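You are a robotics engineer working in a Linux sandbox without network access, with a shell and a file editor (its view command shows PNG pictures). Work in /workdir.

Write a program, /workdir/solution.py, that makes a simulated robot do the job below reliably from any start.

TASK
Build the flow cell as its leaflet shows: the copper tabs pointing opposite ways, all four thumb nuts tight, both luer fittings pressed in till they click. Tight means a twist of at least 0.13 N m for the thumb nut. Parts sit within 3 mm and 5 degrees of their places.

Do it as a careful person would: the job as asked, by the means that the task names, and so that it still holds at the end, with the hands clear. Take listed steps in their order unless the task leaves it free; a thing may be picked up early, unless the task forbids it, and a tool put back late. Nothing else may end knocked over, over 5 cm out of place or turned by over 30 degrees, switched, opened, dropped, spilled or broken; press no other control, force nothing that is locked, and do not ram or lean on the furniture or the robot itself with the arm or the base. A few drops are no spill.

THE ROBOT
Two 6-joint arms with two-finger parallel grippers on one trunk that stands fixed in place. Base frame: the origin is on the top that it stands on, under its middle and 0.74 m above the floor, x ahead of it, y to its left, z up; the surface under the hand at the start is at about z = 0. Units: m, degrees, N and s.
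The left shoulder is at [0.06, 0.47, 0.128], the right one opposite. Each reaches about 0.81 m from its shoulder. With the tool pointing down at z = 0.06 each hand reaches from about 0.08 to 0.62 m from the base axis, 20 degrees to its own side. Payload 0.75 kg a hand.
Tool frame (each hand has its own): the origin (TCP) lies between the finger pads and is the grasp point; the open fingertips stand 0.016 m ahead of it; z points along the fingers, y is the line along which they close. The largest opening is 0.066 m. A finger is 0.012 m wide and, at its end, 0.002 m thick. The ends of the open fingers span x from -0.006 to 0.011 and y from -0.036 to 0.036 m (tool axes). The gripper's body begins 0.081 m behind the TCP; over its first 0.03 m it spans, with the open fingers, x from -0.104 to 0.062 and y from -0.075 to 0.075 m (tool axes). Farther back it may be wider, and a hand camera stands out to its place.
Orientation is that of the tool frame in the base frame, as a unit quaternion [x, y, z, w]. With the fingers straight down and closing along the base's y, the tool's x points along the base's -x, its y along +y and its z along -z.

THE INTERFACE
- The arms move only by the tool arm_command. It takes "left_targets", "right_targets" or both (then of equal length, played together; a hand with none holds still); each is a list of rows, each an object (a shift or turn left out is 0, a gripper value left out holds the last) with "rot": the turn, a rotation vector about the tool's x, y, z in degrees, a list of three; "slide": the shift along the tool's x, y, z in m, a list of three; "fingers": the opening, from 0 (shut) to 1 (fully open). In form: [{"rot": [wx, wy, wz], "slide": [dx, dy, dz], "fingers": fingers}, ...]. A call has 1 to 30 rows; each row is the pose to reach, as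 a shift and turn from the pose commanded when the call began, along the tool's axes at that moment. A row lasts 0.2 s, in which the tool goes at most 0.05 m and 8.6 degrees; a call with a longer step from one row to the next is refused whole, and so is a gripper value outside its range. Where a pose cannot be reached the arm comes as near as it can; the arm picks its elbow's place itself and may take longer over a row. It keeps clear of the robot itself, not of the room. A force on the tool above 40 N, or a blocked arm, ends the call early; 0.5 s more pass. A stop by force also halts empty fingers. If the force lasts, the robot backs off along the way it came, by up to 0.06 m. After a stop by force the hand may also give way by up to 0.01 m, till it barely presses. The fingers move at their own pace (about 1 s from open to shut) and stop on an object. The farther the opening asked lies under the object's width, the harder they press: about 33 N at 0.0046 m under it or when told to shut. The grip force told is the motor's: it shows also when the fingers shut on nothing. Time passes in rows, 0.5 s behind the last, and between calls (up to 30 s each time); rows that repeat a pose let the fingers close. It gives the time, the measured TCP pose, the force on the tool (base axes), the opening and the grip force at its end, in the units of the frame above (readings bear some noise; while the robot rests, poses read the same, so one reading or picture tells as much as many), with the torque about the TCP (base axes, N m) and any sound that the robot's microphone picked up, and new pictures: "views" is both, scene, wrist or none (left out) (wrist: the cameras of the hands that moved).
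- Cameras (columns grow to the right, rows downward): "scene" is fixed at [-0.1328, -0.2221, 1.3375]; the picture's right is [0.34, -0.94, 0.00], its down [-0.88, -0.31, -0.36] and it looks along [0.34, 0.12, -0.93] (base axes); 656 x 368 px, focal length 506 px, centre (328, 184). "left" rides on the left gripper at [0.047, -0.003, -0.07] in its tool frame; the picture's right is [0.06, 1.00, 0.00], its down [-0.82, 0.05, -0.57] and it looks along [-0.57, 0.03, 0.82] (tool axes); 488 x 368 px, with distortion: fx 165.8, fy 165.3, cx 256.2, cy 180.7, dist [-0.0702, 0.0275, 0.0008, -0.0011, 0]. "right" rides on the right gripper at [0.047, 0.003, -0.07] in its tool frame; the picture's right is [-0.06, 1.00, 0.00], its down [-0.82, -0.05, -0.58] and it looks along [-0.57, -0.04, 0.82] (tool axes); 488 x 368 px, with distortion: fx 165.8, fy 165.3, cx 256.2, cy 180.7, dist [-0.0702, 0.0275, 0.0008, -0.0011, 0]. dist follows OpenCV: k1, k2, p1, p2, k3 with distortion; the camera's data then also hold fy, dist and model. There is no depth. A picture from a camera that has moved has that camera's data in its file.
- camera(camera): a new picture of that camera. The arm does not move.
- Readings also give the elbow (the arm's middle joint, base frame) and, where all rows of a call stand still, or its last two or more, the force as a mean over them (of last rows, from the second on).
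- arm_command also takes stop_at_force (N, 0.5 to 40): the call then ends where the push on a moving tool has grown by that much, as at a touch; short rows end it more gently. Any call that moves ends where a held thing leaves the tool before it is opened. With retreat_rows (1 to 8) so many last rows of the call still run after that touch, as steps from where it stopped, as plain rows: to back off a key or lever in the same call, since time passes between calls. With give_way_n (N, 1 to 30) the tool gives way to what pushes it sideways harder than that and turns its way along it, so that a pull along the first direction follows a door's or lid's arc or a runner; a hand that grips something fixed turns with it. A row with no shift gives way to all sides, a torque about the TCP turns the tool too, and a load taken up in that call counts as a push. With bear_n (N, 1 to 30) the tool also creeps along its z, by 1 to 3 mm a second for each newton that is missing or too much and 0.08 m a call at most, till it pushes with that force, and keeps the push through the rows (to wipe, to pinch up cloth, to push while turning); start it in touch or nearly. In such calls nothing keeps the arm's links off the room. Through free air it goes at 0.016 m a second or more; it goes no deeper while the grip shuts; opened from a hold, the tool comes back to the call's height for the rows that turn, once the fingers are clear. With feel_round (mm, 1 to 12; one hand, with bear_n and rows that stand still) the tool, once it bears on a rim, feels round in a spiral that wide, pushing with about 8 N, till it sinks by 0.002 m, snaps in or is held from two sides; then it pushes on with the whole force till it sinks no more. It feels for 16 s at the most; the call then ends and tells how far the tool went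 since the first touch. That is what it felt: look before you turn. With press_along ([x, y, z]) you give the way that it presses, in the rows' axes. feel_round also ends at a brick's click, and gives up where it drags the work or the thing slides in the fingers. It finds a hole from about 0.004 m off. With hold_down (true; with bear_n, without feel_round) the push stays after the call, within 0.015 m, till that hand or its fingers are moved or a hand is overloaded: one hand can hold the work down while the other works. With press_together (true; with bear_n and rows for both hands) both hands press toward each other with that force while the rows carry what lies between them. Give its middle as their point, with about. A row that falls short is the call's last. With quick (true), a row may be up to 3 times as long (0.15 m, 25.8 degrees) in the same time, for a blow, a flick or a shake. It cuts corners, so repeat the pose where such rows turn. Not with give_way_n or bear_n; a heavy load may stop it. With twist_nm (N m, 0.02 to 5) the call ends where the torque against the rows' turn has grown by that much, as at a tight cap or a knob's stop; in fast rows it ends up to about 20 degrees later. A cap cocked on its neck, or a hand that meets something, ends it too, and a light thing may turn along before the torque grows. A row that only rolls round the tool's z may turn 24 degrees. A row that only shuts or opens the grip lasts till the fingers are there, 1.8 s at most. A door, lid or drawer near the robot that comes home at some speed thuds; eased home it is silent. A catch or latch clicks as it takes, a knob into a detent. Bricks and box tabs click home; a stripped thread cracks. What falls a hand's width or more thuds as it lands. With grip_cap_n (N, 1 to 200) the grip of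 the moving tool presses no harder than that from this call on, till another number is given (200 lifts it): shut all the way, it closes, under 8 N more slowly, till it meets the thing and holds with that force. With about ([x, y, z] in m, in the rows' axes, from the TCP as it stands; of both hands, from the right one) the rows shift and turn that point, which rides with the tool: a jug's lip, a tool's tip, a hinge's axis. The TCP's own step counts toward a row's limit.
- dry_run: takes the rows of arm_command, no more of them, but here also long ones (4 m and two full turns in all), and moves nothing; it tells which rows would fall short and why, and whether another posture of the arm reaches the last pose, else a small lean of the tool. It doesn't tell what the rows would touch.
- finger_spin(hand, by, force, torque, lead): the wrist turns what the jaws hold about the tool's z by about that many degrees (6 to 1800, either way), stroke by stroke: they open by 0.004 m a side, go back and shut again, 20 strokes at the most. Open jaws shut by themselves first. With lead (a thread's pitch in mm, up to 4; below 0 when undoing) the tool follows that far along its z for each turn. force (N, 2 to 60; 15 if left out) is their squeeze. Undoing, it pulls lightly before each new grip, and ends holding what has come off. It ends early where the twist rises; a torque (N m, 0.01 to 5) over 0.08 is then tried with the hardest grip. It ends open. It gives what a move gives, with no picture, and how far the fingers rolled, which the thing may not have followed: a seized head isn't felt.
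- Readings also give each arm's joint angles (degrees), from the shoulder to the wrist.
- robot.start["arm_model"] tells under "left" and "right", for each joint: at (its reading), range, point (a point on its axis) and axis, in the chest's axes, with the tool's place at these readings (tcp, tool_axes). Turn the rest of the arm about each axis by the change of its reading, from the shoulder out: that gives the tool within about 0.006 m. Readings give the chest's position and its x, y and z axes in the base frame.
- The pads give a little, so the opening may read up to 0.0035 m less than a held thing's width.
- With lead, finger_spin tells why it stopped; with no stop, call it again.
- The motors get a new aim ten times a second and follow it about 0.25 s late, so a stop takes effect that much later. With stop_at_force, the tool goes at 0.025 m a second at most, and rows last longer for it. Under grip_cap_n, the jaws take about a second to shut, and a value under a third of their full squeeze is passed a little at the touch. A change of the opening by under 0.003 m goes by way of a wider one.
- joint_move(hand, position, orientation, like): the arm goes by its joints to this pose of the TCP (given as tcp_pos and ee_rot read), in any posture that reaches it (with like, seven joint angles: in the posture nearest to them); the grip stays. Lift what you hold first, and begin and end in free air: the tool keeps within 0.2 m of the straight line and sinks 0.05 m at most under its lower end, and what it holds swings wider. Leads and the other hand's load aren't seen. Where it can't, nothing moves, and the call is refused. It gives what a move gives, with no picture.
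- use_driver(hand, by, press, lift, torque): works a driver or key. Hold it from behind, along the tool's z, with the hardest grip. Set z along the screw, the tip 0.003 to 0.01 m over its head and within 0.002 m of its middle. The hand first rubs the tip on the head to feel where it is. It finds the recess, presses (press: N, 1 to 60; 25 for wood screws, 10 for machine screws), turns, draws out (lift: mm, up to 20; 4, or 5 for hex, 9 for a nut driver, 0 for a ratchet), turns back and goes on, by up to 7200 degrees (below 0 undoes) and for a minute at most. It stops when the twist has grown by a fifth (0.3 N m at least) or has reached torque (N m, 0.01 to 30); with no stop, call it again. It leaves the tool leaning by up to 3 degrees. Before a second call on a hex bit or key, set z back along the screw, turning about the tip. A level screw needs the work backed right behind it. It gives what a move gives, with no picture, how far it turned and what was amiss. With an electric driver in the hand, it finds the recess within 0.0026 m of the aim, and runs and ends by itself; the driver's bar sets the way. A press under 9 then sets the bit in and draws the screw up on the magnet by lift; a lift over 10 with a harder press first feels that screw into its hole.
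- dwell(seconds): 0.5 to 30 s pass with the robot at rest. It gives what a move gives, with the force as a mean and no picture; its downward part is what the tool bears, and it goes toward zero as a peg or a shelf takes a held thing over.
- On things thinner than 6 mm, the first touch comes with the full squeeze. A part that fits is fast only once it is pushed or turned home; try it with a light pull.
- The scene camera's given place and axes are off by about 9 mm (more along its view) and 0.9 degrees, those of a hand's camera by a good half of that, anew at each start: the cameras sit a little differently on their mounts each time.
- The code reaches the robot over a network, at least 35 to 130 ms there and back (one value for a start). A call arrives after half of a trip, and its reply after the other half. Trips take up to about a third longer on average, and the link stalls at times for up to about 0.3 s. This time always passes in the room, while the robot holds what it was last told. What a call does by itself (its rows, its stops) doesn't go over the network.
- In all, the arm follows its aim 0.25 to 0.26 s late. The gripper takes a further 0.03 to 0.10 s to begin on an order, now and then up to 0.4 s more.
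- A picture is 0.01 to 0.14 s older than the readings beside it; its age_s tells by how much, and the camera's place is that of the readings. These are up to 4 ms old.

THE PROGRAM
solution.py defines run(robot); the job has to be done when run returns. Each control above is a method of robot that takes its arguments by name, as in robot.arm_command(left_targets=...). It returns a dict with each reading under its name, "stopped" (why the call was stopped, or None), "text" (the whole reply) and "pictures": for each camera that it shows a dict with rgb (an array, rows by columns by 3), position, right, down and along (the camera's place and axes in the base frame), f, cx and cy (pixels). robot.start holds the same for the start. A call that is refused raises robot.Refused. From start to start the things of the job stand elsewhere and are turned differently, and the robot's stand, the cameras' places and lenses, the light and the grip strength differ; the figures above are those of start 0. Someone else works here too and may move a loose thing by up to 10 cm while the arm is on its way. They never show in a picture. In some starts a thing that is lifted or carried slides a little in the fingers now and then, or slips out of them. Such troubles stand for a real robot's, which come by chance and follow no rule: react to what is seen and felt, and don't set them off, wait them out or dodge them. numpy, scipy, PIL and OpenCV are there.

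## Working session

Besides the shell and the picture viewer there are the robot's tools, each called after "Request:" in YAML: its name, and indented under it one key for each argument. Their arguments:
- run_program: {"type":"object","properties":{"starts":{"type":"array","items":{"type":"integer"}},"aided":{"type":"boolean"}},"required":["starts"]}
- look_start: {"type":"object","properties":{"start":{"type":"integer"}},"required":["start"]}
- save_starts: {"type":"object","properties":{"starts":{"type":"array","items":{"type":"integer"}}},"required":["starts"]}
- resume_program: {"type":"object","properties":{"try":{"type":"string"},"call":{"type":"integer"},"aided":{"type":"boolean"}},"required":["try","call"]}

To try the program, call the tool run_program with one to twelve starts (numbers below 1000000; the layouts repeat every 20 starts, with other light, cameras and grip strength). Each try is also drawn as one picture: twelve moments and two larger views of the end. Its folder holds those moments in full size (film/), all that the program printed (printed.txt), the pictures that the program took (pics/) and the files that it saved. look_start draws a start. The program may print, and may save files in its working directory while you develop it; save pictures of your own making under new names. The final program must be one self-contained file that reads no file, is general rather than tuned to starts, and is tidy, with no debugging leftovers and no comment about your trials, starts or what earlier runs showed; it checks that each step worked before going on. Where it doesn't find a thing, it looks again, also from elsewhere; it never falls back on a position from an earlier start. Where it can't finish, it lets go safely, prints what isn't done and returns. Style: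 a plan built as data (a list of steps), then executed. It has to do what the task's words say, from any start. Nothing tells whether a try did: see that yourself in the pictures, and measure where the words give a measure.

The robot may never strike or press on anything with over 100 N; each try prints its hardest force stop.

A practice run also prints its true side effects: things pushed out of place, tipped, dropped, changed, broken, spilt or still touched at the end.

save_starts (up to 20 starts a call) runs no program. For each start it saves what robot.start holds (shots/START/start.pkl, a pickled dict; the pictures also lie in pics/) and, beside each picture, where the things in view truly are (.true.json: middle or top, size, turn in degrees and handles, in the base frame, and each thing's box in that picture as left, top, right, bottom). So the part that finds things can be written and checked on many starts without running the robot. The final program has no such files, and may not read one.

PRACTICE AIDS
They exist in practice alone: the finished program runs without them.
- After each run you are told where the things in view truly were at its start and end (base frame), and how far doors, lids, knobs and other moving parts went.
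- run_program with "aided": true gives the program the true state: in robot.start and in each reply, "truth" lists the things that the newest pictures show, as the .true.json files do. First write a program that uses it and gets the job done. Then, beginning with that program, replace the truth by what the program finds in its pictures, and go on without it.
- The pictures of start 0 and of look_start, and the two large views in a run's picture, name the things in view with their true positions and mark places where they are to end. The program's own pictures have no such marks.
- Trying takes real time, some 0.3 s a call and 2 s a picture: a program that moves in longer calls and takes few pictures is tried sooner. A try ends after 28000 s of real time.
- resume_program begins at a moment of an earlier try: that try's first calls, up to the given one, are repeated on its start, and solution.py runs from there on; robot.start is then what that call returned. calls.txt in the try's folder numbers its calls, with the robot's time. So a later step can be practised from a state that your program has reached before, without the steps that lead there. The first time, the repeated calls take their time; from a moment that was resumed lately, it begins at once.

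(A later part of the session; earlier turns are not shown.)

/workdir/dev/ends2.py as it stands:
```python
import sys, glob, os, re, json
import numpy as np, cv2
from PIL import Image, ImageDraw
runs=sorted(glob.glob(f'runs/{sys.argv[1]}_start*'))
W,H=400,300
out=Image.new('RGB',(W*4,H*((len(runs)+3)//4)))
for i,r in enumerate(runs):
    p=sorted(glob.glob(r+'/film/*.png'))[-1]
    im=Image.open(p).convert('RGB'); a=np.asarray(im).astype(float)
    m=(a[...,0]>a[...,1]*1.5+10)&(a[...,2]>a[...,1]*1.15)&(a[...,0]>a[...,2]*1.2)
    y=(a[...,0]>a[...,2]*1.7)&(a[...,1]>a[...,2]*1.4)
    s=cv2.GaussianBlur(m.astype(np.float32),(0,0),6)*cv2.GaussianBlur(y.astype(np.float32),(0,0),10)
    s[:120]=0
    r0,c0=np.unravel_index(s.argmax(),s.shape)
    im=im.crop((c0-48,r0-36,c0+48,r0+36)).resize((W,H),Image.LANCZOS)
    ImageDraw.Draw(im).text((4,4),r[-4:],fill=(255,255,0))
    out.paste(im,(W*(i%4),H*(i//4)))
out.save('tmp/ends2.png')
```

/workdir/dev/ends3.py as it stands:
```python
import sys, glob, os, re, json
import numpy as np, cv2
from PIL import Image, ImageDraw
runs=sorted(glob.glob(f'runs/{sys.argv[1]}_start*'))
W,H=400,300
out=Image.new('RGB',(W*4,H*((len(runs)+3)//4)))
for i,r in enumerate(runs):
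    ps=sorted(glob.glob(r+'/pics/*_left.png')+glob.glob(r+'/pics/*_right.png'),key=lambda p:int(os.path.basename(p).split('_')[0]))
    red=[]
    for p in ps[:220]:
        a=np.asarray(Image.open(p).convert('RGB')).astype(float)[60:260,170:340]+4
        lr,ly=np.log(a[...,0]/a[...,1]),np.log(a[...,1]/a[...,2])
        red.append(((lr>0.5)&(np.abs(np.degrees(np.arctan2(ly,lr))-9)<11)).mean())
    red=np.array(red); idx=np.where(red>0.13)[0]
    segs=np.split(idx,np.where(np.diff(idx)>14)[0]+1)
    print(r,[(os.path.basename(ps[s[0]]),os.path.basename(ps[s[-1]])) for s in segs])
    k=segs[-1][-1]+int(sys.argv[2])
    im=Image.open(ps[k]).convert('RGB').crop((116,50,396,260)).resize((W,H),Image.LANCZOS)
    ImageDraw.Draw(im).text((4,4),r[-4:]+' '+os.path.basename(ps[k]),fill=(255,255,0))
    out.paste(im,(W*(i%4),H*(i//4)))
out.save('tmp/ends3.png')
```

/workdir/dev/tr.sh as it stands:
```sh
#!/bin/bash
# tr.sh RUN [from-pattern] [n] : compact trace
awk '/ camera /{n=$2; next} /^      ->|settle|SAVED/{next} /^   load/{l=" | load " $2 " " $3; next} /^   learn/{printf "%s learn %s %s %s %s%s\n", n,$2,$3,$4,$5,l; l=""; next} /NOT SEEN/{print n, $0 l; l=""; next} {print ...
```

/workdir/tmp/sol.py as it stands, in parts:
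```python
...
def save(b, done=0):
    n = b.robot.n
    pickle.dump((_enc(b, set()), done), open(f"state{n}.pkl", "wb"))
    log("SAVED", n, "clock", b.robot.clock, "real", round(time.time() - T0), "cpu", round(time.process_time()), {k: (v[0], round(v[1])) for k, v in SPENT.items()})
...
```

View /workdir/tmp/ends3.png

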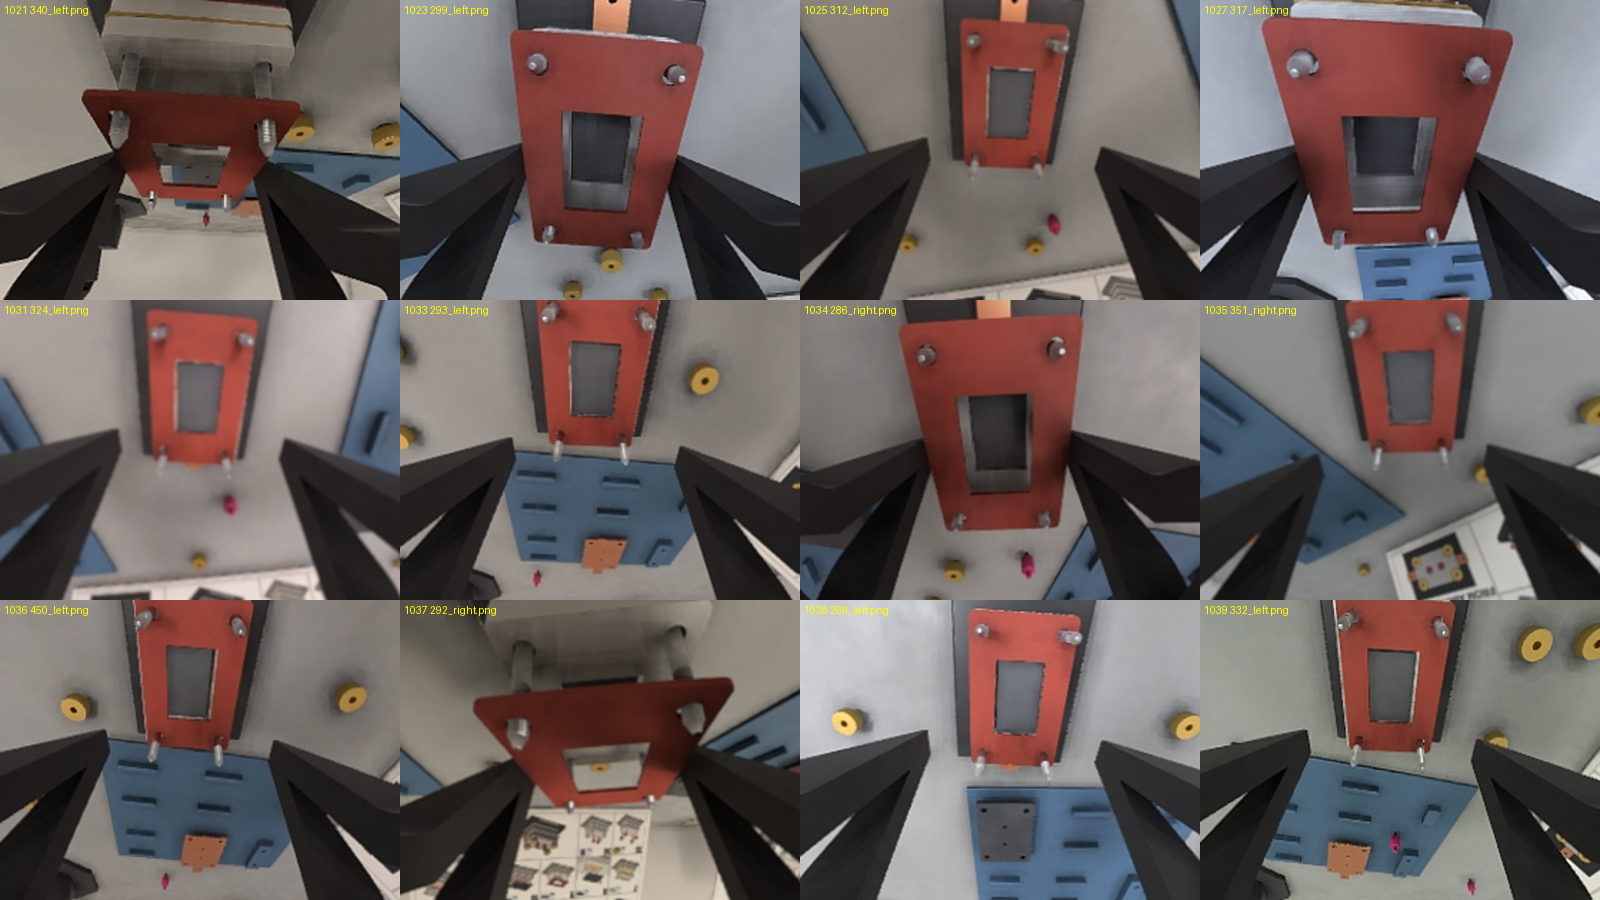

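```bash
cd /workdir; python3 - <<'EOF'
import glob, os
from PIL import Image, ImageDraw
out=Image.new('RGB',(1600,600))
for row,(r,n) in enumerate((('042_start1021',340),('042_start1037',292))):
    ps=sorted(glob.glob(f'runs/{r}/pics/*_left.png')+glob.glob(f'runs/{r}/pics/*_right.png'),key=lambda p:int(os.path.basename(p).split('_')[0]))
    k=[int(os.path.basename(p).split('_')[0]) for p in ps].index(n)
    for c,j in enumerate((k-3,k-2,k+1,k+2)):
        im=Image.open(ps[j]).convert('RGB').crop((116,20,396,230)).resize((400,300),Image.LANCZOS)
        ImageDraw.Draw(im).text((4,4),r[-4:]+' '+os.path.basename(ps[j]),fill=(255,255,0)); out.paste(im,(400*c,300*row))
out.save('tmp/a.png')
EOF
```

```text
(no output)
```

View /workdir/tmp/a.png

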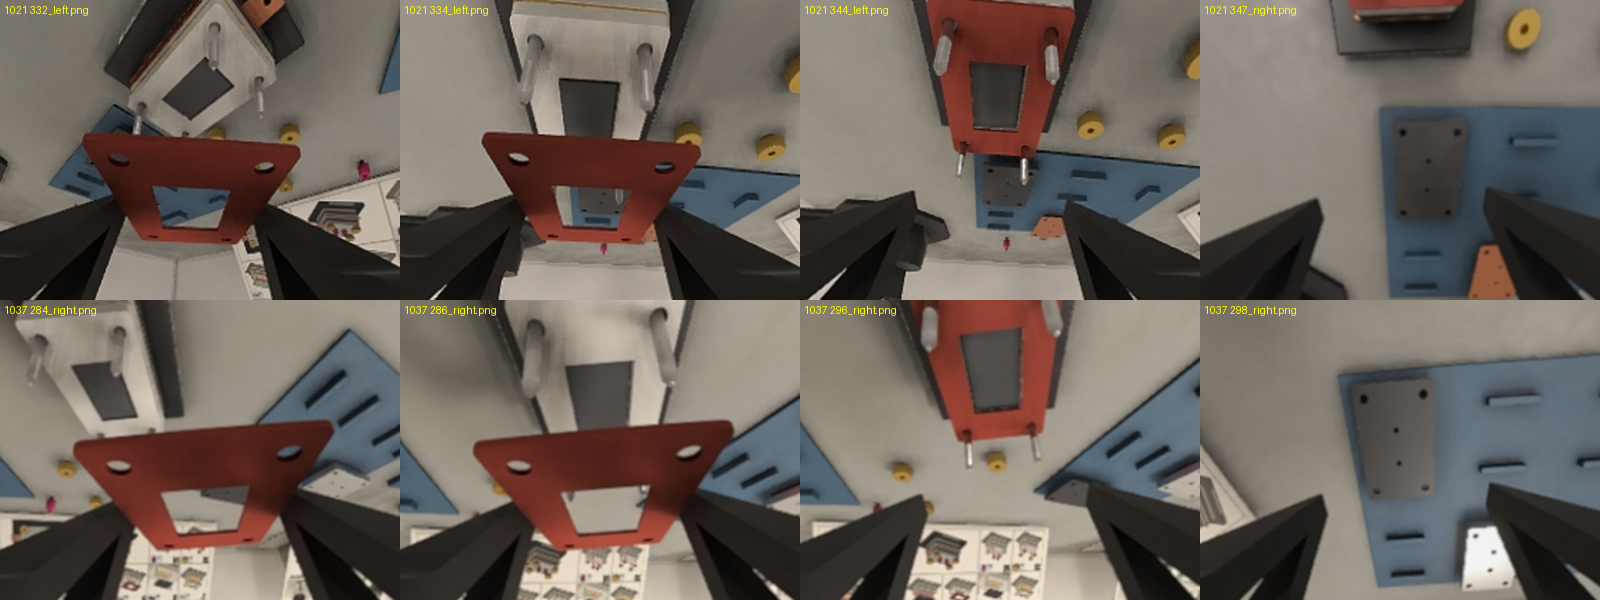

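```bash
cd /workdir; tail -150 runs/042_start1031/calls.txt | awk '{printf "%s:%s:%s ", $1,$2,substr($4,1,1)}'; echo; ls runs/042_start1031/pics | grep png | sort -n | tail -70 | tr '\n' ' '; echo; grep -n "no click\|snap" -r runs/03[3-9]*/trace.txt | cut -c1-170 | awk -F: '{c[$1]++; if ($0 ~ /no click/) n[$1]++} END{for(k in c) print k, c[k], n[k]}' | sort
```

```text
1061:1856.5:a 1062:1860.7:a 1063:1863.5:a 1064:1866.3:a 1065:1867.7:a 1066:1869.1:a 1067:1870.1:a 1068:1875.3:a 1069:1880.0:a 1070:1881.7:a 1071:1881.8:c 1072:1884.1:a 1073:1884.2:c 1074:1886.1:a 1075:1886.2:c 1076:1889.1:a 1077:1891.9:a 1078:1894.0:a 1079:1894.9:a 1080:1896.9:a 1081:1897.0:c 1082:1901.8:a 1083:1903.6:a 1084:1903.7:c 1085:1907.5:a 1086:1907.6:c 1087:1909.0:a 1088:1909.1:c 1089:1912.3:a 1090:1915.1:a 1091:1917.9:a 1092:1918.0:c 1093:1922.1:a 1094:1922.2:c 1095:1923.8:a 1096:1923.9:c 1097:1925.4:a 1098:1927.0:a 1099:1931.0:a 1100:1935.1:a 1101:1935.2:c 1102:1937.4:a 1103:1937.5:c 1104:1939.1:a 1105:1939.2:c 1106:1942.1:a 1107:1944.9:a 1108:1946.9:a 1109:1948.1:a 1110:1949.9:a 1111:1950.0:c 1112:1954.4:a 1113:1954.5:c 1114:1956.6:a 1115:1956.7:c 1116:1958.2:a 1117:1958.3:c 1118:1961.3:a 1119:1964.1:a 1120:1964.2:c 1121:1968.3:a 1122:1968.4:c 1123:1969.8:a 1124:1973.6:a 1125:1973.7:c 1126:1977.8:a 1127:1977.8:c 1128:1979.3:a 1129:1983.1:a 1130:1983.2:c 1131:1987.3:a 1132:1987.4:c 1133:1991.4:a 1134:1992.8:a 1135:1992.9:c 1136:1994.5:a 1137:1995.6:a 1138:1996.8:a 1139:1998.0:a 1140:1999.2:a 1141:2000.4:a 1142:2001.6:a 1143:2002.8:a 1144:2004.0:a 1145:2005.2:a 1146:2006.4:a 1147:2006.5:c 1148:2008.8:a 1149:2008.8:c 1150:2010.7:a 1151:2010.8:c 1152:2012.0:a 1153:2012.1:c 1154:2015.1:a 1155:2017.9:a 1156:2018.0:c 1157:2022.1:a 1158:2022.2:c 1159:2023.7:a 1160:2024.9:a 1161:2026.3:a 1162:2027.6:a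 1163:2028.8:a 1164:2030.0:a 1165:2031.2:a 1166:2032.3:a 1167:2033.5:a 1168:2034.7:a 1169:2035.9:a 1170:2037.1:a 1171:2041.8:a 1172:2042.6:a 1173:2045.4:a 1174:2046.8:a 1175:2048.2:a 1176:2049.2:a 1177:2054.2:a 1178:2055.2:a 1179:2059.9:a 1180:2060.7:a 1181:2060.8:c 1182:2063.0:a 1183:2063.1:c 1184:2064.6:a 1185:2064.7:c 1186:2067.7:a 1187:2070.4:a 1188:2072.4:a 1189:2073.5:a 1190:2075.5:a 1191:2075.6:c 1192:2080.3:a 1193:2081.7:a 1194:2081.8:c 1195:2083.4:a 1196:2083.4:c 1197:2085.0:a 1198:2085.1:c 1199:2088.1:a 1200:2090.9:a 1201:2093.7:a 1202:2093.8:c 1203:2097.7:a 1204:2097.8:c 1205:2099.3:a 1206:2100.5:a 1207:2100.6:c 1208:2101.9:a 1209:2103.5:a 1210:2107.3:a 
962_right.png 976_right.png 978_right.png 981_right.png 996_right.png 998_right.png 1001_right.png 1014_right.png 1016_right.png 1019_right.png 1035_right.png 1037_right.png 1039_right.png 1054_scene.png 1057_right.png 1059_right.png 1064_right.png 1071_right.png 1074_right.png 1076_right.png 1078_right.png 1081_right.png 1084_right.png 1086_right.png 1098_right.png 1100_right.png 1102_right.png 1104_right.png 1108_right.png 1110_right.png 1132_right.png 1134_right.png 1136_right.png 1142_right.png 1145_right.png 1147_right.png 1149_right.png 1153_right.png 1155_right.png 1157_right.png 1163_left.png 1165_left.png 1167_left.png 1173_left.png 1175_left.png 1177_left.png 1179_left.png 1182_left.png 1184_left.png 1187_left.png 1189_left.png 1192_left.png 1194_left.png 1197_left.png 1209_left.png 1211_left.png 1213_left.png 1215_left.png 1218_left.png 1220_left.png 1244_right.png 1246_right.png 1248_right.png 1254_right.png 1257_right.png 1259_right.png 1261_right.png 1265_right.png 1267_right.png 1270_right.png 
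runs/033_start300/trace.txt 4 
runs/033_start301/trace.txt 4 
runs/033_start302/trace.txt 4 
runs/033_start304/trace.txt 4 
runs/033_start305/trace.txt 4 
runs/033_start306/trace.txt 4 
runs/033_start308/trace.txt 4 
runs/033_start309/trace.txt 4 
runs/033_start310/trace.txt 3 
runs/033_start314/trace.txt 4 
runs/033_start317/trace.txt 4 
runs/037_start405/trace.txt 4 
runs/037_start407/trace.txt 4 
runs/037_start411/trace.txt 4 
runs/037_start412/trace.txt 4 
runs/037_start413/trace.txt 4 
runs/037_start415/trace.txt 4 
runs/037_start416/trace.txt 4 
runs/037_start417/trace.txt 4 
runs/037_start418/trace.txt 3 
runs/037_start419/trace.txt 4 
runs/039_start1000/trace.txt 4 
runs/039_start1002/trace.txt 4 
runs/039_start1003/trace.txt 5 1
runs/039_start1004/trace.txt 4 
runs/039_start1006/trace.txt 4 
runs/039_start1008/trace.txt 5 1
runs/039_start1009/trace.txt 2 
runs/039_start1010/trace.txt 4 
runs/039_start1012/trace.txt 4 
runs/039_start1014/trace.txt 4 
runs/039_start1015/trace.txt 4 
```

```bash
cd /workdir; grep -n '#' solution.py; echo; grep -n -i "trial\|start [0-9]\|earlier run\|debug\|layout" solution.py; grep -n "print(" solution.py; cmp solution.py runs/042_start1031/solution.py && echo same
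```

```text
30:# ---------------------------------------------------------------- geometry
113:# ---------------------------------------------------------------- the parts' shapes
138:# Nuts and luers as cylinders (radius, bottom, top), and the angles at which they rest when toppled.
458:# ---------------------------------------------------------------- pictures
793:# ---------------------------------------------------------------- arms
929:    # ---- state
957:    # ---- motion
1112:    # ---- sight
1245:# ---------------------------------------------------------------- skills
1327:    # ---- getting about
1344:    # ---- searching
1486:    # ---- choosing
1565:    # ---- handling
1882:    # ---- steps
2019:# ---------------------------------------------------------------- the plan

1581:            print(f"{trouble} over its place")
2051:            print(f"{action} {what}: {trouble}")
2061:    print("Not done: " + ", ".join(f"{action} {what}" for action, what in left) if left
same
```

```bash
cd /workdir; python3 - <<'EOF'
import glob, os
from PIL import Image, ImageDraw
names="1177_left 1179_left 1182_left 1184_left 1187_left 1189_left 1192_left 1194_left 1197_left 1209_left 1211_left 1215_left 1218_left 1220_left 1244_right 1248_right".split()
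out=Image.new('RGB',(1600,1200))
for i,n in enumerate(names):
    im=Image.open(f'runs/042_start1031/pics/{n}.png').convert('RGB').crop((136,70,376,250)).resize((400,300),Image.LANCZOS)
    ImageDraw.Draw(im).text((4,4),n,fill=(255,255,0)); out.paste(im,(400*(i%4),300*(i//4)))
out.save('tmp/a.png')
EOF
cat runs/042_start1031/printed.txt; ls runs/042_start1031/film
```

```text
press_in luer: no click was heard from the luer
press_in luer: no click was heard from the luer
press_in luer: no click was heard from the luer
press_in luer: no click was heard from the luer
The flow cell is built.
00_0s.png
01_57s.png
02_127s.png
03_196s.png
04_373s.png
05_560s.png
06_739s.png
07_917s.png
08_1254s.png
09_1545s.png
10_1935s.png
11_2107s.png
```

View /workdir/tmp/a.png

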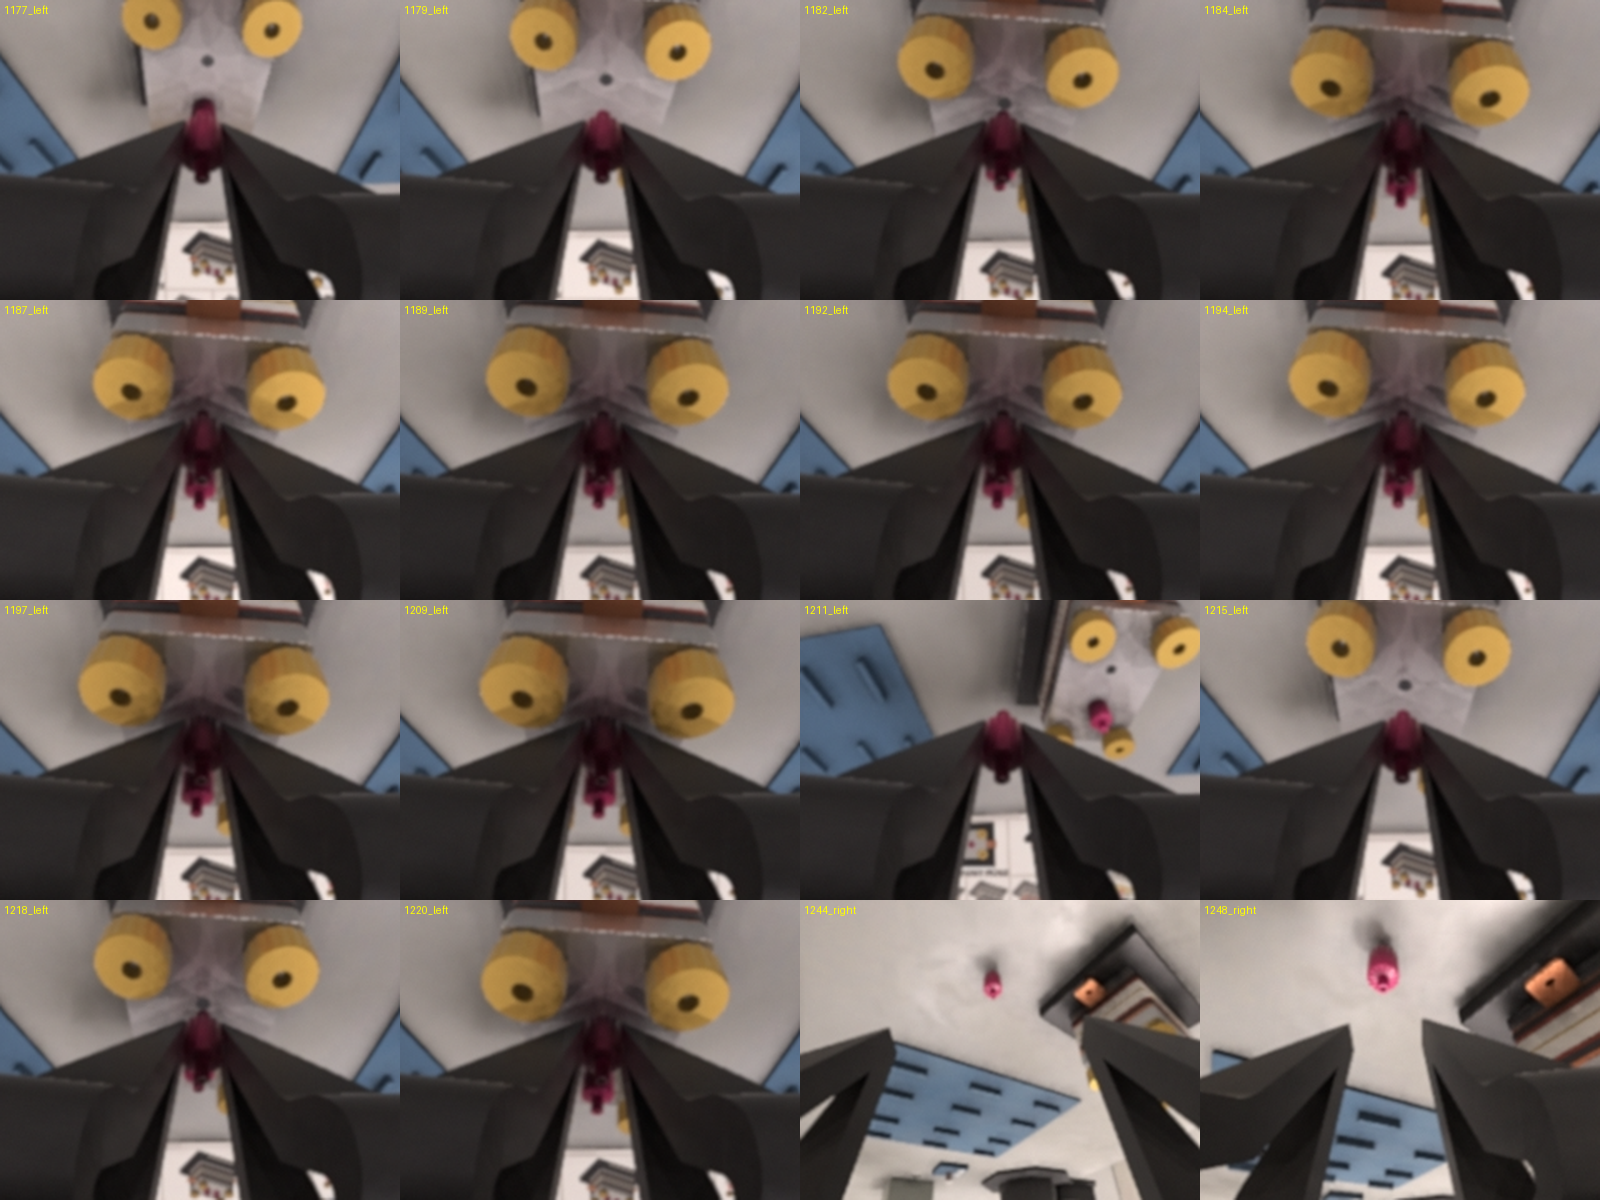

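```bash
cd /workdir; for r in 039_start1003 039_start1008; do echo == $r; bash dev/tr.sh $r | grep -n "" | sed -n '/STEP press_in/,$p' | grep "press\|dip\|miss\|TROUBLE\|STEP\|CHOICE" | cut -d: -f2- | cut -c1-130 | grep -B16 -A14 "TROUBLE.*no click"; done; sed -n 1018,1062p runs/042_start1031/calls.txt | awk '{printf "%s:%s:%s ", $1,$2,substr($4,1,1)}'
```

```text
== 039_start1003
 dip 0 [0. 0.]
 miss [-1.2 -0.7 -5.4 0.1 0.1 0.4] [0.2, 0.6, 4.3]
 press [-1.4 -0.3 -6.1 0.2 0.2 0.4] 4.6 
 press [-1.8 -0.4 -6.7 0.1 0.4 0.4] 6.0 
 press [-2. -0.6 -6.8 0.2 0.5 0.5] 8.1 
 press [-2.2 -0.6 -6.9 0.2 0.8 0.4] 10.0 
 press [-3.2 -0.3 -7.1 0.3 1.1 0.4] 12.7 
 press [-3.9 -0.2 -7.1 0.3 1.4 0.5] 14.0 
 press [-4.1 0. -7. 0.3 1.5 0.4] 15.1 
 press [-5.1 0.4 -7.1 0.5 1.9 0.4] 16.7 
 press [-5.9 0.6 -7.1 0.5 2.1 0.5] 18.3 
 press [-6.4 0.6 -7.2 0.6 2.4 0.4] 20.1 
 press [-6.8 0.5 -7.4 0.6 2.5 0.4] 20.2 
 press [-7.8 0.5 -7.3 0.7 2.8 0.4] 21.5 
 press [-8.6 0.6 -7.7 0.7 3. 0.4] 22.0 
 press [-9.9 0.5 -7.7 0.8 3.3 0.5] 22.0 
TROUBLE press_in luer no click was heard from the luer
STEP press_in luer attempt 2 call 926
CHOICE luer right 0.14 tilt 0 [ 449.7 -257.9 6.8 3.5 0. ] call 926
CHOICE luer right 2.19 tilt 38 [ 439.6 -259.7 0. 4.8 0. ] call 930
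 miss [ 0. 0.3 0.5 0.1 -0. 0. ] [0.8, -0.3, 2.2]
 dip 0 [0. 0.]
 miss [-0.7 -0.3 -6.7 0.3 0.3 0.3] [1.2, 0.6, 4.1]
 press [-0.9 -0.1 -7.3 0.3 0.4 0. ] 5.0 
 press [-0.2 -0.2 -8.5 0.4 0.5 0. ] 7.6 snap
 miss [-0.2 -0.1 -8.2 0.4 0.5 0. ] [-0.3, -6.4, 7.6]
STEP withdraw right attempt 0 call 957
STEP withdraw left attempt 0 call 959
== 039_start1008
CHOICE luer right 0.27 tilt 10 [ 213.8 -146.9 0. -0. 0. ] call 1156
 miss [ 0. -0.7 0.5 -0. -0.1 0.2] [-0.2, 1.3, 2.7]
 dip 0 [0. 0.]
 miss [-0.2 -0.9 -5.6 0.4 -0.1 0.1] [0.9, 1.4, 5.1]
 press [-0.7 -1. -6.5 0.5 -0.1 0.1] 7.4 
 press [-0.6 -0.9 -6.6 0.5 -0.1 0.1] 12.5 
 press [-0.6 -1. -6.6 0.6 -0.3 0.1] 12.0 
 press [-0.4 -0.8 -6.7 0.7 -0.5 0. ] 12.9 
 press [-0.3 -0.7 -6.8 0.9 -0.7 0. ] 16.7 
 press [-0.3 -0.7 -6.9 0.8 -0.7 0. ] 17.9 
 press [ 0.1 -0.4 -6.9 1. -0.9 0. ] 20.2 
 press [ 0.2 -0.3 -7. 0.9 -1. 0.2] 21.9 
 press [ 0. 0. -8.1 1.2 -1.1 0.1] 21.3 
 press [ 0.2 0.3 -8.5 1.3 -1.1 0. ] 21.2 
 press [ 0.6 0.9 -9.7 1.4 -1.3 0. ] 22.7 
 press [ 0.8 1.1 -10.6 1.5 -1.4 -0.1] 26.2 
TROUBLE press_in luer no click was heard from the luer
STEP press_in luer attempt 1 call 1187
 miss [ 1.2 -0.3 1.2 0. -0.7 0.4] [-0.3, 1.7, 3.0]
 miss [ 0.4 -0.7 -0.9 -1. -1. 0.1] [-1.0, 0.1, 2.1]
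 dip 0 [0. 0.]
 miss [ 0.2 -0.2 -5.5 -0.1 -0.3 -0.2] [-0.1, 2.4, 2.6]
 press [ 0. -0.2 -7. -0.1 -0.2 -0.1] 2.7 
 press [ 0.3 0.2 -8. 0. -0.1 0. ] 3.2 snap
 miss [ 0.3 0.2 -7.9 0. -0.1 -0. ] [-1.9, 0.3, 3.2]
STEP withdraw right attempt 0 call 1208
STEP withdraw left attempt 0 call 1209
1018:1796.0:c 1019:1799.0:a 1020:1801.9:a 1021:1801.9:c 1022:1806.0:a 1023:1807.4:a 1024:1807.5:c 1025:1811.7:a 1026:1811.8:c 1027:1813.3:a 1028:1814.5:a 1029:1815.7:a 1030:1816.9:a 1031:1818.1:a 1032:1819.3:a 1033:1820.5:a 1034:1821.7:a 1035:1822.9:a 1036:1824.1:a 1037:1825.3:a 1038:1825.4:c 1039:1827.9:a 1040:1828.0:c 1041:1830.1:a 1042:1830.2:c 1043:1831.4:a 1044:1831.7:c 1045:1834.9:a 1046:1837.7:a 1047:1837.8:c 1048:1841.7:a 1049:1841.8:c 1050:1843.3:a 1051:1844.5:a 1052:1845.7:a 1053:1846.9:a 1054:1848.1:a 1055:1849.3:a 1056:1850.5:a 1057:1851.7:a 1058:1852.9:a 1059:1854.1:a 1060:1855.3:a 1061:1856.5:a 1062:1860.7:a 
```

Request:
run_program:
  starts: [2000,2002,2004,2006,2008,2009,2010,2012]
  aided: false

```text
start 2000: the program ran to its end; ended at 1958 s after 1084 calls; force stops 0; side effects: none; picture: runs/043_start2000/film.png
truly, at the start (base frame, m): cell base middle [0.305, -0.03, 0.041], turned -90.0 degrees; copper collector middle [0.229, 0.242, 0.016], turned 97.0 degrees; graphite electrode middle [0.14, -0.186, 0.018], turned -84.0 degrees; gasket middle [0.335, 0.119, 0.016], turned -83.0 degrees; flow frame middle [0.245, 0.108, 0.019], turned -83.0 degrees; membrane plate middle [0.153, -0.31, 0.016], turned -84.0 degrees; flow frame middle [0.23, -0.177, 0.019], turned -84.0 degrees; gasket middle [0.409, 0.254, 0.016], turned -83.0 degrees; graphite electrode middle [0.424, 0.13, 0.018], turned -83.0 degrees; copper collector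 middle [0.244, -0.311, 0.016], turned -84.0 degrees; end plate middle [0.32, 0.243, 0.02], turned -83.0 degrees; carbon felt block middle [0.319, -0.167, 0.019], turned -84.0 degrees; thumb nut middle [0.418, -0.016, 0.008], turned -139.0 degrees; thumb nut middle [0.168, -0.009, 0.008], turned -121.0 degrees; thumb nut middle [0.409, -0.242, 0.008], turned 90.0 degrees; thumb nut middle [0.221, 0.003, 0.008], turned 112.0 degrees
truly, at the end (base frame, m): cell base middle [0.305, -0.031, 0.041], turned -90.0 degrees; copper collector middle [0.305, -0.021, 0.025], turned 90.0 degrees; graphite electrode middle [0.305, -0.031, 0.028], turned -90.0 degrees; gasket middle [0.304, -0.031, 0.032], turned -90.0 degrees; flow frame middle [0.304, -0.03, 0.046], turned -90.0 degrees; membrane plate middle [0.304, -0.03, 0.041], turned -90.0 degrees; flow frame middle [0.304, -0.03, 0.037], turned -90.0 degrees; gasket middle [0.305, -0.031, 0.051], turned -90.0 degrees; graphite electrode middle [0.304, -0.03, 0.054], turned -90.0 degrees; copper collector middle [0.305, -0.04, 0.058], turned -90.0 degrees; end plate middle [0.305, -0.03, 0.064], turned -90.0 degrees; thumb nut middle [0.284, -0.067, 0.077], turned 77.0 degrees; thumb nut middle [0.284, 0.005, 0.077], turned 148.0 degrees; thumb nut middle [0.326, -0.067, 0.077], turned 34.0 degrees; thumb nut middle [0.326, 0.005, 0.077], turned -75.0 degrees; luer fitting middle [0.305, -0.017, 0.076], turned -180.0 degrees
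run_down 1: the nut isn't down yet
run_down 1: the nut isn't down yet
The flow cell is built.

start 2002: the program ran to its end; ended at 1984 s after 1256 calls; force stops 0; side effects: none; picture: runs/043_start2002/film.png
truly, at the start (base frame, m): cell base middle [0.297, -0.04, 0.041], turned -94.0 degrees; copper collector middle [0.288, 0.243, 0.016], turned 88.0 degrees; graphite electrode middle [0.165, -0.179, 0.018], turned -93.0 degrees; gasket middle [0.373, 0.104, 0.016], turned -92.0 degrees; flow frame middle [0.283, 0.108, 0.019], turned -92.0 degrees; membrane plate middle [0.158, -0.304, 0.016], turned -93.0 degrees; flow frame middle [0.254, -0.184, 0.019], turned -93.0 degrees; gasket middle [0.468, 0.225, 0.016], turned -92.0 degrees; graphite electrode middle [0.462, 0.1, 0.018], turned -92.0 degrees; copper collector middle [0.247, -0.319, 0.016], turned -93.0 degrees; end plate middle [0.378, 0.229, 0.02], turned -92.0 degrees; carbon felt block middle [0.344, -0.189, 0.019], turned -93.0 degrees; thumb nut middle [0.175, -0.01, 0.008], turned 165.0 degrees; thumb nut middle [0.424, -0.052, 0.008], turned -76.0 degrees; thumb nut middle [0.144, 0.11, 0.008], turned -83.0 degrees; thumb nut middle [0.43, 0.002, 0.008], turned 177.0 degrees
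truly, at the end (base frame, m): cell base middle [0.297, -0.041, 0.041], turned -94.0 degrees; copper collector middle [0.298, -0.031, 0.025], turned 86.0 degrees; graphite electrode middle [0.297, -0.041, 0.055], turned -94.0 degrees; gasket middle [0.298, -0.04, 0.032], turned -94.0 degrees; flow frame middle [0.296, -0.041, 0.046], turned -94.0 degrees; flow frame middle [0.297, -0.04, 0.037], turned -94.0 degrees; gasket middle [0.297, -0.041, 0.051], turned -94.0 degrees; graphite electrode middle [0.297, -0.04, 0.028], turned -95.0 degrees; copper collector middle [0.296, -0.05, 0.058], turned -94.0 degrees; end plate middle [0.297, -0.041, 0.064], turned -94.0 degrees; thumb nut middle [0.315, -0.078, 0.077], turned 73.0 degrees; thumb nut middle [0.321, -0.007, 0.077], turned -104.0 degrees; thumb nut middle [0.279, -0.003, 0.077], turned -53.0 degrees; thumb nut middle [0.273, -0.075, 0.077], turned 157.0 degrees; luer fitting middle [0.298, -0.028, 0.076], turned -99.0 degrees; luer fitting middle [0.296, -0.054, 0.076], turned -75.0 degrees
The flow cell is built.

start 2004: the program ran to its end; ended at 1738 s after 1004 calls; force stops 0; side effects: none; picture: runs/043_start2004/film.png
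truly, at the start (base frame, m): cell base middle [0.302, -0.077, 0.041], turned -86.0 degrees; copper collector middle [0.218, 0.247, 0.016], turned 92.0 degrees; graphite electrode middle [0.274, -0.244, 0.018], turned -88.0 degrees; gasket middle [0.312, 0.115, 0.016], turned -88.0 degrees; flow frame middle [0.222, 0.112, 0.019], turned -88.0 degrees; membrane plate middle [0.278, -0.369, 0.016], turned -88.0 degrees; flow frame middle [0.364, -0.241, 0.019], turned -88.0 degrees; gasket middle [0.398, 0.242, 0.016], turned -88.0 degrees; graphite electrode middle [0.402, 0.117, 0.018], turned -88.0 degrees; copper collector middle [0.368, -0.376, 0.016], turned -88.0 degrees; end plate middle [0.308, 0.239, 0.02], turned -88.0 degrees; carbon felt block middle [0.454, -0.238, 0.019], turned -88.0 degrees; thumb nut middle [0.406, -0.066, 0.008], turned 94.0 degrees; thumb nut middle [0.207, -0.04, 0.008], turned -141.0 degrees; thumb nut middle [0.414, -0.016, 0.008], turned -180.0 degrees; thumb nut middle [0.189, -0.184, 0.008], turned 106.0 degrees
truly, at the end (base frame, m): cell base middle [0.302, -0.077, 0.041], turned -86.0 degrees; copper collector middle [0.302, -0.068, 0.025], turned 94.0 degrees; graphite electrode middle [0.302, -0.078, 0.028], turned -86.0 degrees; gasket middle [0.302, -0.078, 0.051], turned -86.0 degrees; flow frame middle [0.303, -0.078, 0.046], turned -86.0 degrees; membrane plate middle [0.303, -0.078, 0.041], turned -86.0 degrees; flow frame middle [0.302, -0.077, 0.037], turned -86.0 degrees; gasket middle [0.302, -0.078, 0.032], turned -86.0 degrees; graphite electrode middle [0.303, -0.077, 0.055], turned -86.0 degrees; copper collector middle [0.303, -0.087, 0.058], turned -86.0 degrees; end plate middle [0.302, -0.077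, 0.064], turned -86.0 degrees; thumb nut middle [0.284, -0.115, 0.077], turned 11.0 degrees; thumb nut middle [0.326, -0.112, 0.077], turned -71.0 degrees; thumb nut middle [0.321, -0.04, 0.077], turned -165.0 degrees; thumb nut middle [0.279, -0.043, 0.077], turned 35.0 degrees; luer fitting middle [0.301, -0.064, 0.076], turned -19.0 degrees
inlay felt: the fingers didn't get hold of the felt
stack end plate: the base isn't where it was
The flow cell is built.

start 2006: the program ran to its end; ended at 2302 s after 1308 calls; force stops 0; side effects: none; picture: runs/043_start2006/film.png
truly, at the start (base frame, m): cell base middle [0.361, -0.033, 0.041], turned -66.0 degrees; copper collector middle [0.26, 0.25, 0.016], turned 90.0 degrees; graphite electrode middle [0.262, -0.228, 0.018], turned -84.0 degrees; gasket middle [0.35, 0.115, 0.016], turned -90.0 degrees; flow frame middle [0.26, 0.115, 0.019], turned -90.0 degrees; membrane plate middle [0.275, -0.352, 0.016], turned -84.0 degrees; flow frame middle [0.352, -0.218, 0.019], turned -84.0 degrees; gasket middle [0.44, 0.24, 0.016], turned -90.0 degrees; graphite electrode middle [0.44, 0.115, 0.018], turned -90.0 degrees; copper collector middle [0.366, -0.353, 0.016], turned -84.0 degrees; end plate middle [0.35, 0.24, 0.02], turned -90.0 degrees; carbon felt block middle [0.441, -0.209, 0.019], turned -84.0 degrees; thumb nut middle [0.569, 0.256, 0.008], turned 173.0 degrees; thumb nut middle [0.144, -0.029, 0.008], turned -142.0 degrees; thumb nut middle [0.231, -0.02, 0.008], turned 47.0 degrees; thumb nut middle [0.132, 0.04, 0.008], turned 98.0 degrees
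truly, at the end (base frame, m): cell base middle [0.36, -0.034, 0.041], turned -66.0 degrees; copper collector middle [0.355, -0.025, 0.058], turned 114.0 degrees; graphite electrode middle [0.36, -0.033, 0.028], turned -66.0 degrees; gasket middle [0.36, -0.034, 0.032], turned -66.0 degrees; flow frame middle [0.361, -0.034, 0.046], turned -66.0 degrees; membrane plate middle [0.36, -0.034, 0.041], turned -66.0 degrees; flow frame middle [0.361, -0.034, 0.037], turned -66.0 degrees; gasket middle [0.36, -0.035, 0.051], turned -66.0 degrees; graphite electrode middle [0.36, -0.034, 0.055], turned -66.0 degrees; copper collector middle [0.364, -0.043, 0.025], turned -66.0 degrees; end plate middle [0.361, -0.034, 0.064], turned -66.0 degrees; thumb nut middle [0.356, -0.075, 0.077], turned 144.0 degrees; thumb nut middle [0.394, -0.058, 0.077], turned -143.0 degrees; thumb nut middle [0.326, -0.01, 0.077], turned 8.0 degrees; thumb nut middle [0.365, 0.008, 0.077], turned -19.0 degrees; luer fitting middle [0.355, -0.022, 0.076], turned 16.0 degrees
run_down 1: there is no nut on the rod
run_down 2: the fingers didn't get round the nut
The flow cell is built.

start 2008: the program ran to its end; ended at 2192 s after 1370 calls; force stops 0; side effects: none; picture: runs/043_start2008/film.png
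truly, at the start (base frame, m): cell base middle [0.264, -0.028, 0.041], turned -80.0 degrees; copper collector middle [0.276, 0.272, 0.016], turned 95.0 degrees; graphite electrode middle [0.28, -0.172, 0.018], turned -92.0 degrees; gasket middle [0.378, 0.146, 0.016], turned -85.0 degrees; flow frame middle [0.288, 0.138, 0.019], turned -85.0 degrees; membrane plate middle [0.276, -0.297, 0.016], turned -92.0 degrees; flow frame middle [0.37, -0.174, 0.019], turned -92.0 degrees; gasket middle [0.456, 0.279, 0.016], turned -85.0 degrees; graphite electrode middle [0.468, 0.154, 0.018], turned -85.0 degrees; copper collector middle [0.366, -0.309, 0.016], turned -92.0 degrees; end plate middle [0.367, 0.271, 0.02], turned -85.0 degrees; carbon felt block middle [0.46, -0.177, 0.019], turned -92.0 degrees; thumb nut middle [0.459, -0.016, 0.008], turned -62.0 degrees; thumb nut middle [0.124, 0.134, 0.008], turned 129.0 degrees; thumb nut middle [0.36, -0.062, 0.008], turned 17.0 degrees; thumb nut middle [0.43, -0.076, 0.008], turned 130.0 degrees
truly, at the end (base frame, m): cell base middle [0.27, -0.037, 0.041], turned -81.0 degrees; copper collector middle [0.268, -0.027, 0.025], turned 99.0 degrees; graphite electrode middle [0.27, -0.037, 0.028], turned -81.0 degrees; gasket middle [0.27, -0.038, 0.032], turned -81.0 degrees; flow frame middle [0.27, -0.037, 0.046], turned 99.0 degrees; membrane plate middle [0.27, -0.037, 0.041], turned -81.0 degrees; flow frame middle [0.27, -0.038, 0.036], turned -81.0 degrees; gasket middle [0.271, -0.038, 0.051], turned -81.0 degrees; graphite electrode middle [0.27, -0.038, 0.054], turned -81.0 degrees; copper collector middle [0.271, -0.047, 0.058], turned -81.0 degrees; end plate middle [0.27, -0.037, 0.064], turned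 -81.0 degrees; thumb nut middle [0.255, -0.076, 0.077], turned -142.0 degrees; thumb nut middle [0.244, -0.005, 0.077], turned -21.0 degrees; thumb nut middle [0.285, 0.002, 0.077], turned 118.0 degrees; thumb nut middle [0.297, -0.07, 0.077], turned 46.0 degrees; luer fitting middle [0.272, -0.05, 0.076], turned -13.0 degrees
stack frame: the frame slipped out of the fingers
run_down 0: the nut isn't down yet
The flow cell is built.

start 2009: the program ran to its end; ended at 1700 s after 948 calls; force stops 0; side effects: none; picture: runs/043_start2009/film.png
truly, at the start (base frame, m): cell base middle [0.308, -0.045, 0.041], turned -176.0 degrees; copper collector middle [0.248, 0.279, 0.016], turned 83.0 degrees; graphite electrode middle [0.277, -0.168, 0.018], turned -96.0 degrees; gasket middle [0.321, 0.134, 0.016], turned -97.0 degrees; flow frame middle [0.232, 0.145, 0.019], turned -97.0 degrees; membrane plate middle [0.265, -0.292, 0.016], turned -96.0 degrees; flow frame middle [0.367, -0.176, 0.019], turned -96.0 degrees; gasket middle [0.426, 0.247, 0.016], turned -97.0 degrees; graphite electrode middle [0.411, 0.123, 0.018], turned -97.0 degrees; copper collector middle [0.354, -0.311, 0.016], turned -96.0 degrees; end plate middle [0.336, 0.258, 0.02], turned -97.0 degrees; carbon felt block middle [0.456, -0.185, 0.019], turned -96.0 degrees; thumb nut middle [0.184, -0.081, 0.008], turned -62.0 degrees; thumb nut middle [0.43, -0.025, 0.008], turned 64.0 degrees; thumb nut middle [0.068, -0.097, 0.008], turned -90.0 degrees; thumb nut middle [0.499, -0.059, 0.008], turned -9.0 degrees
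truly, at the end (base frame, m): cell base middle [0.31, -0.049, 0.041], turned -179.0 degrees; copper collector middle [0.32, -0.049, 0.058], turned 1.0 degrees; graphite electrode middle [0.31, -0.049, 0.028], turned -179.0 degrees; gasket middle [0.309, -0.049, 0.032], turned 1.0 degrees; flow frame middle [0.31, -0.05, 0.046], turned -179.0 degrees; membrane plate middle [0.31, -0.049, 0.041], turned -180.0 degrees; flow frame middle [0.31, -0.049, 0.037], turned -179.0 degrees; gasket middle [0.31, -0.049, 0.051], turned -179.0 degrees; graphite electrode middle [0.31, -0.05, 0.055], turned 1.0 degrees; copper collector middle [0.299, -0.049, 0.025], turned -179.0 degrees; end plate middle [0.31, -0.05, 0.064], turned 1.0 degrees; thumb nut middle [0.346, -0.028, 0.077], turned -78.0 degrees; thumb nut middle [0.274, -0.029, 0.077], turned 120.0 degrees; thumb nut middle [0.346, -0.07, 0.077], turned -172.0 degrees; thumb nut middle [0.274, -0.071, 0.077], turned 46.0 degrees; luer fitting middle [0.297, -0.05, 0.076], turned 44.0 degrees
The flow cell is built.

start 2010: the program ran to its end; ended at 1773 s after 1042 calls; force stops 0; side effects: none; picture: runs/043_start2010/film.png
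truly, at the start (base frame, m): cell base middle [0.336, -0.024, 0.041], turned -95.0 degrees; copper collector middle [0.256, 0.29, 0.016], turned 94.0 degrees; graphite electrode middle [0.259, -0.193, 0.018], turned -86.0 degrees; gasket middle [0.356, 0.161, 0.016], turned -86.0 degrees; flow frame middle [0.266, 0.155, 0.019], turned -86.0 degrees; membrane plate middle [0.267, -0.317, 0.016], turned -86.0 degrees; flow frame middle [0.348, -0.187, 0.019], turned -86.0 degrees; gasket middle [0.437, 0.292, 0.016], turned -86.0 degrees; graphite electrode middle [0.445, 0.168, 0.018], turned -86.0 degrees; copper collector middle [0.357, -0.321, 0.016], turned -86.0 degrees; end plate middle [0.347, 0.286, 0.02], turned -86.0 degrees; carbon felt block middle [0.438, -0.181, 0.019], turned -86.0 degrees; thumb nut middle [0.154, 0.068, 0.008], turned 89.0 degrees; thumb nut middle [0.225, -0.076, 0.008], turned -12.0 degrees; thumb nut middle [0.121, -0.083, 0.008], turned 166.0 degrees; thumb nut middle [0.534, 0.253, 0.008], turned 9.0 degrees
truly, at the end (base frame, m): cell base middle [0.337, -0.026, 0.041], turned -97.0 degrees; copper collector middle [0.338, -0.016, 0.058], turned 84.0 degrees; graphite electrode middle [0.337, -0.026, 0.028], turned -96.0 degrees; gasket middle [0.337, -0.025, 0.032], turned -97.0 degrees; flow frame middle [0.337, -0.026, 0.046], turned -96.0 degrees; membrane plate middle [0.337, -0.026, 0.041], turned -96.0 degrees; flow frame middle [0.337, -0.025, 0.037], turned -96.0 degrees; gasket middle [0.337, -0.026, 0.051], turned -96.0 degrees; graphite electrode middle [0.337, -0.026, 0.055], turned -97.0 degrees; copper collector middle [0.336, -0.036, 0.025], turned -97.0 degrees; end plate middle [0.337, -0.025,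 0.064], turned -97.0 degrees; thumb nut middle [0.32, 0.013, 0.077], turned 97.0 degrees; thumb nut middle [0.362, 0.008, 0.077], turned -31.0 degrees; thumb nut middle [0.354, -0.064, 0.077], turned -165.0 degrees; thumb nut middle [0.312, -0.059, 0.077], turned 3.0 degrees; luer fitting middle [0.339, -0.012, 0.076], turned 35.0 degrees
run_down 2: the nut isn't down yet
The flow cell is built.

start 2012: the program ran to its end; ended at 1722 s after 997 calls; force stops 0; side effects: none; picture: runs/043_start2012/film.png
truly, at the start (base frame, m): cell base middle [0.304, -0.139, 0.041], turned -95.0 degrees; copper collector middle [0.142, 0.145, 0.016], turned 114.0 degrees; graphite electrode middle [0.28, -0.306, 0.018], turned -89.0 degrees; gasket middle [0.28, 0.06, 0.016], turned -66.0 degrees; flow frame middle [0.198, 0.022, 0.019], turned -66.0 degrees; membrane plate middle [0.281, -0.431, 0.016], turned -89.0 degrees; flow frame middle [0.37, -0.305, 0.019], turned -89.0 degrees; gasket middle [0.31, 0.211, 0.016], turned -66.0 degrees; graphite electrode middle [0.362, 0.097, 0.018], turned -66.0 degrees; copper collector middle [0.371, -0.44, 0.016], turned -89.0 degrees; end plate middle [0.228, 0.173, 0.02], turned -66.0 degrees; carbon felt block middle [0.46, -0.304, 0.019], turned -89.0 degrees; thumb nut middle [0.153, -0.202, 0.008], turned 39.0 degrees; thumb nut middle [0.417, -0.181, 0.008], turned -126.0 degrees; thumb nut middle [0.396, -0.081, 0.008], turned 74.0 degrees; thumb nut middle [0.212, -0.093, 0.008], turned 84.0 degrees
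truly, at the end (base frame, m): cell base middle [0.303, -0.139, 0.041], turned -94.0 degrees; copper collector middle [0.304, -0.129, 0.025], turned 86.0 degrees; graphite electrode middle [0.303, -0.139, 0.028], turned -95.0 degrees; gasket middle [0.303, -0.138, 0.032], turned -94.0 degrees; flow frame middle [0.303, -0.139, 0.046], turned -94.0 degrees; flow frame middle [0.304, -0.139, 0.037], turned -94.0 degrees; gasket middle [0.302, -0.14, 0.051], turned -94.0 degrees; graphite electrode middle [0.303, -0.139, 0.054], turned -94.0 degrees; copper collector middle [0.303, -0.149, 0.058], turned -94.0 degrees; end plate middle [0.303, -0.139, 0.064], turned -94.0 degrees; thumb nut middle [0.285, -0.102, 0.077], turned -130.0 degrees; thumb nut middle [0.327, -0.105, 0.077], turned 101.0 degrees; thumb nut middle [0.28, -0.173, 0.077], turned -169.0 degrees; thumb nut middle [0.322, -0.176, 0.077], turned 53.0 degrees; luer fitting middle [0.304, -0.126, 0.076], turned 12.0 degrees; luer fitting middle [0.302, -0.152, 0.076], turned 44.0 degrees
inlay felt: the felt won't go in
The flow cell is built.
```

```bash
cd /workdir; python3 dev/ends2.py 043; python3 dev/ends3.py 043 0; python3 - <<'EOF'
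from PIL import Image
a,b=Image.open('tmp/ends2.png'),Image.open('tmp/ends3.png')
o=Image.new('RGB',(1600,1200)); o.paste(a,(0,0)); o.paste(b,(0,600)); o.save('tmp/a.png')
EOF
```

```text
runs/043_start2000 [('098_left.png', '116_left.png'), ('270_left.png', '306_left.png')]
runs/043_start2002 [('093_left.png', '115_left.png'), ('262_left.png', '279_left.png')]
runs/043_start2004 [('098_left.png', '127_left.png'), ('321_left.png', '337_left.png')]
runs/043_start2006 [('113_left.png', '132_left.png'), ('318_left.png', '339_left.png')]
runs/043_start2008 [('096_left.png', '113_left.png'), ('285_left.png', '324_left.png')]
runs/043_start2009 [('090_left.png', '111_left.png'), ('267_left.png', '288_left.png')]
runs/043_start2010 [('094_left.png', '112_left.png'), ('270_left.png', '292_left.png')]
runs/043_start2012 [('094_right.png', '112_right.png'), ('284_left.png', '301_left.png')]
```

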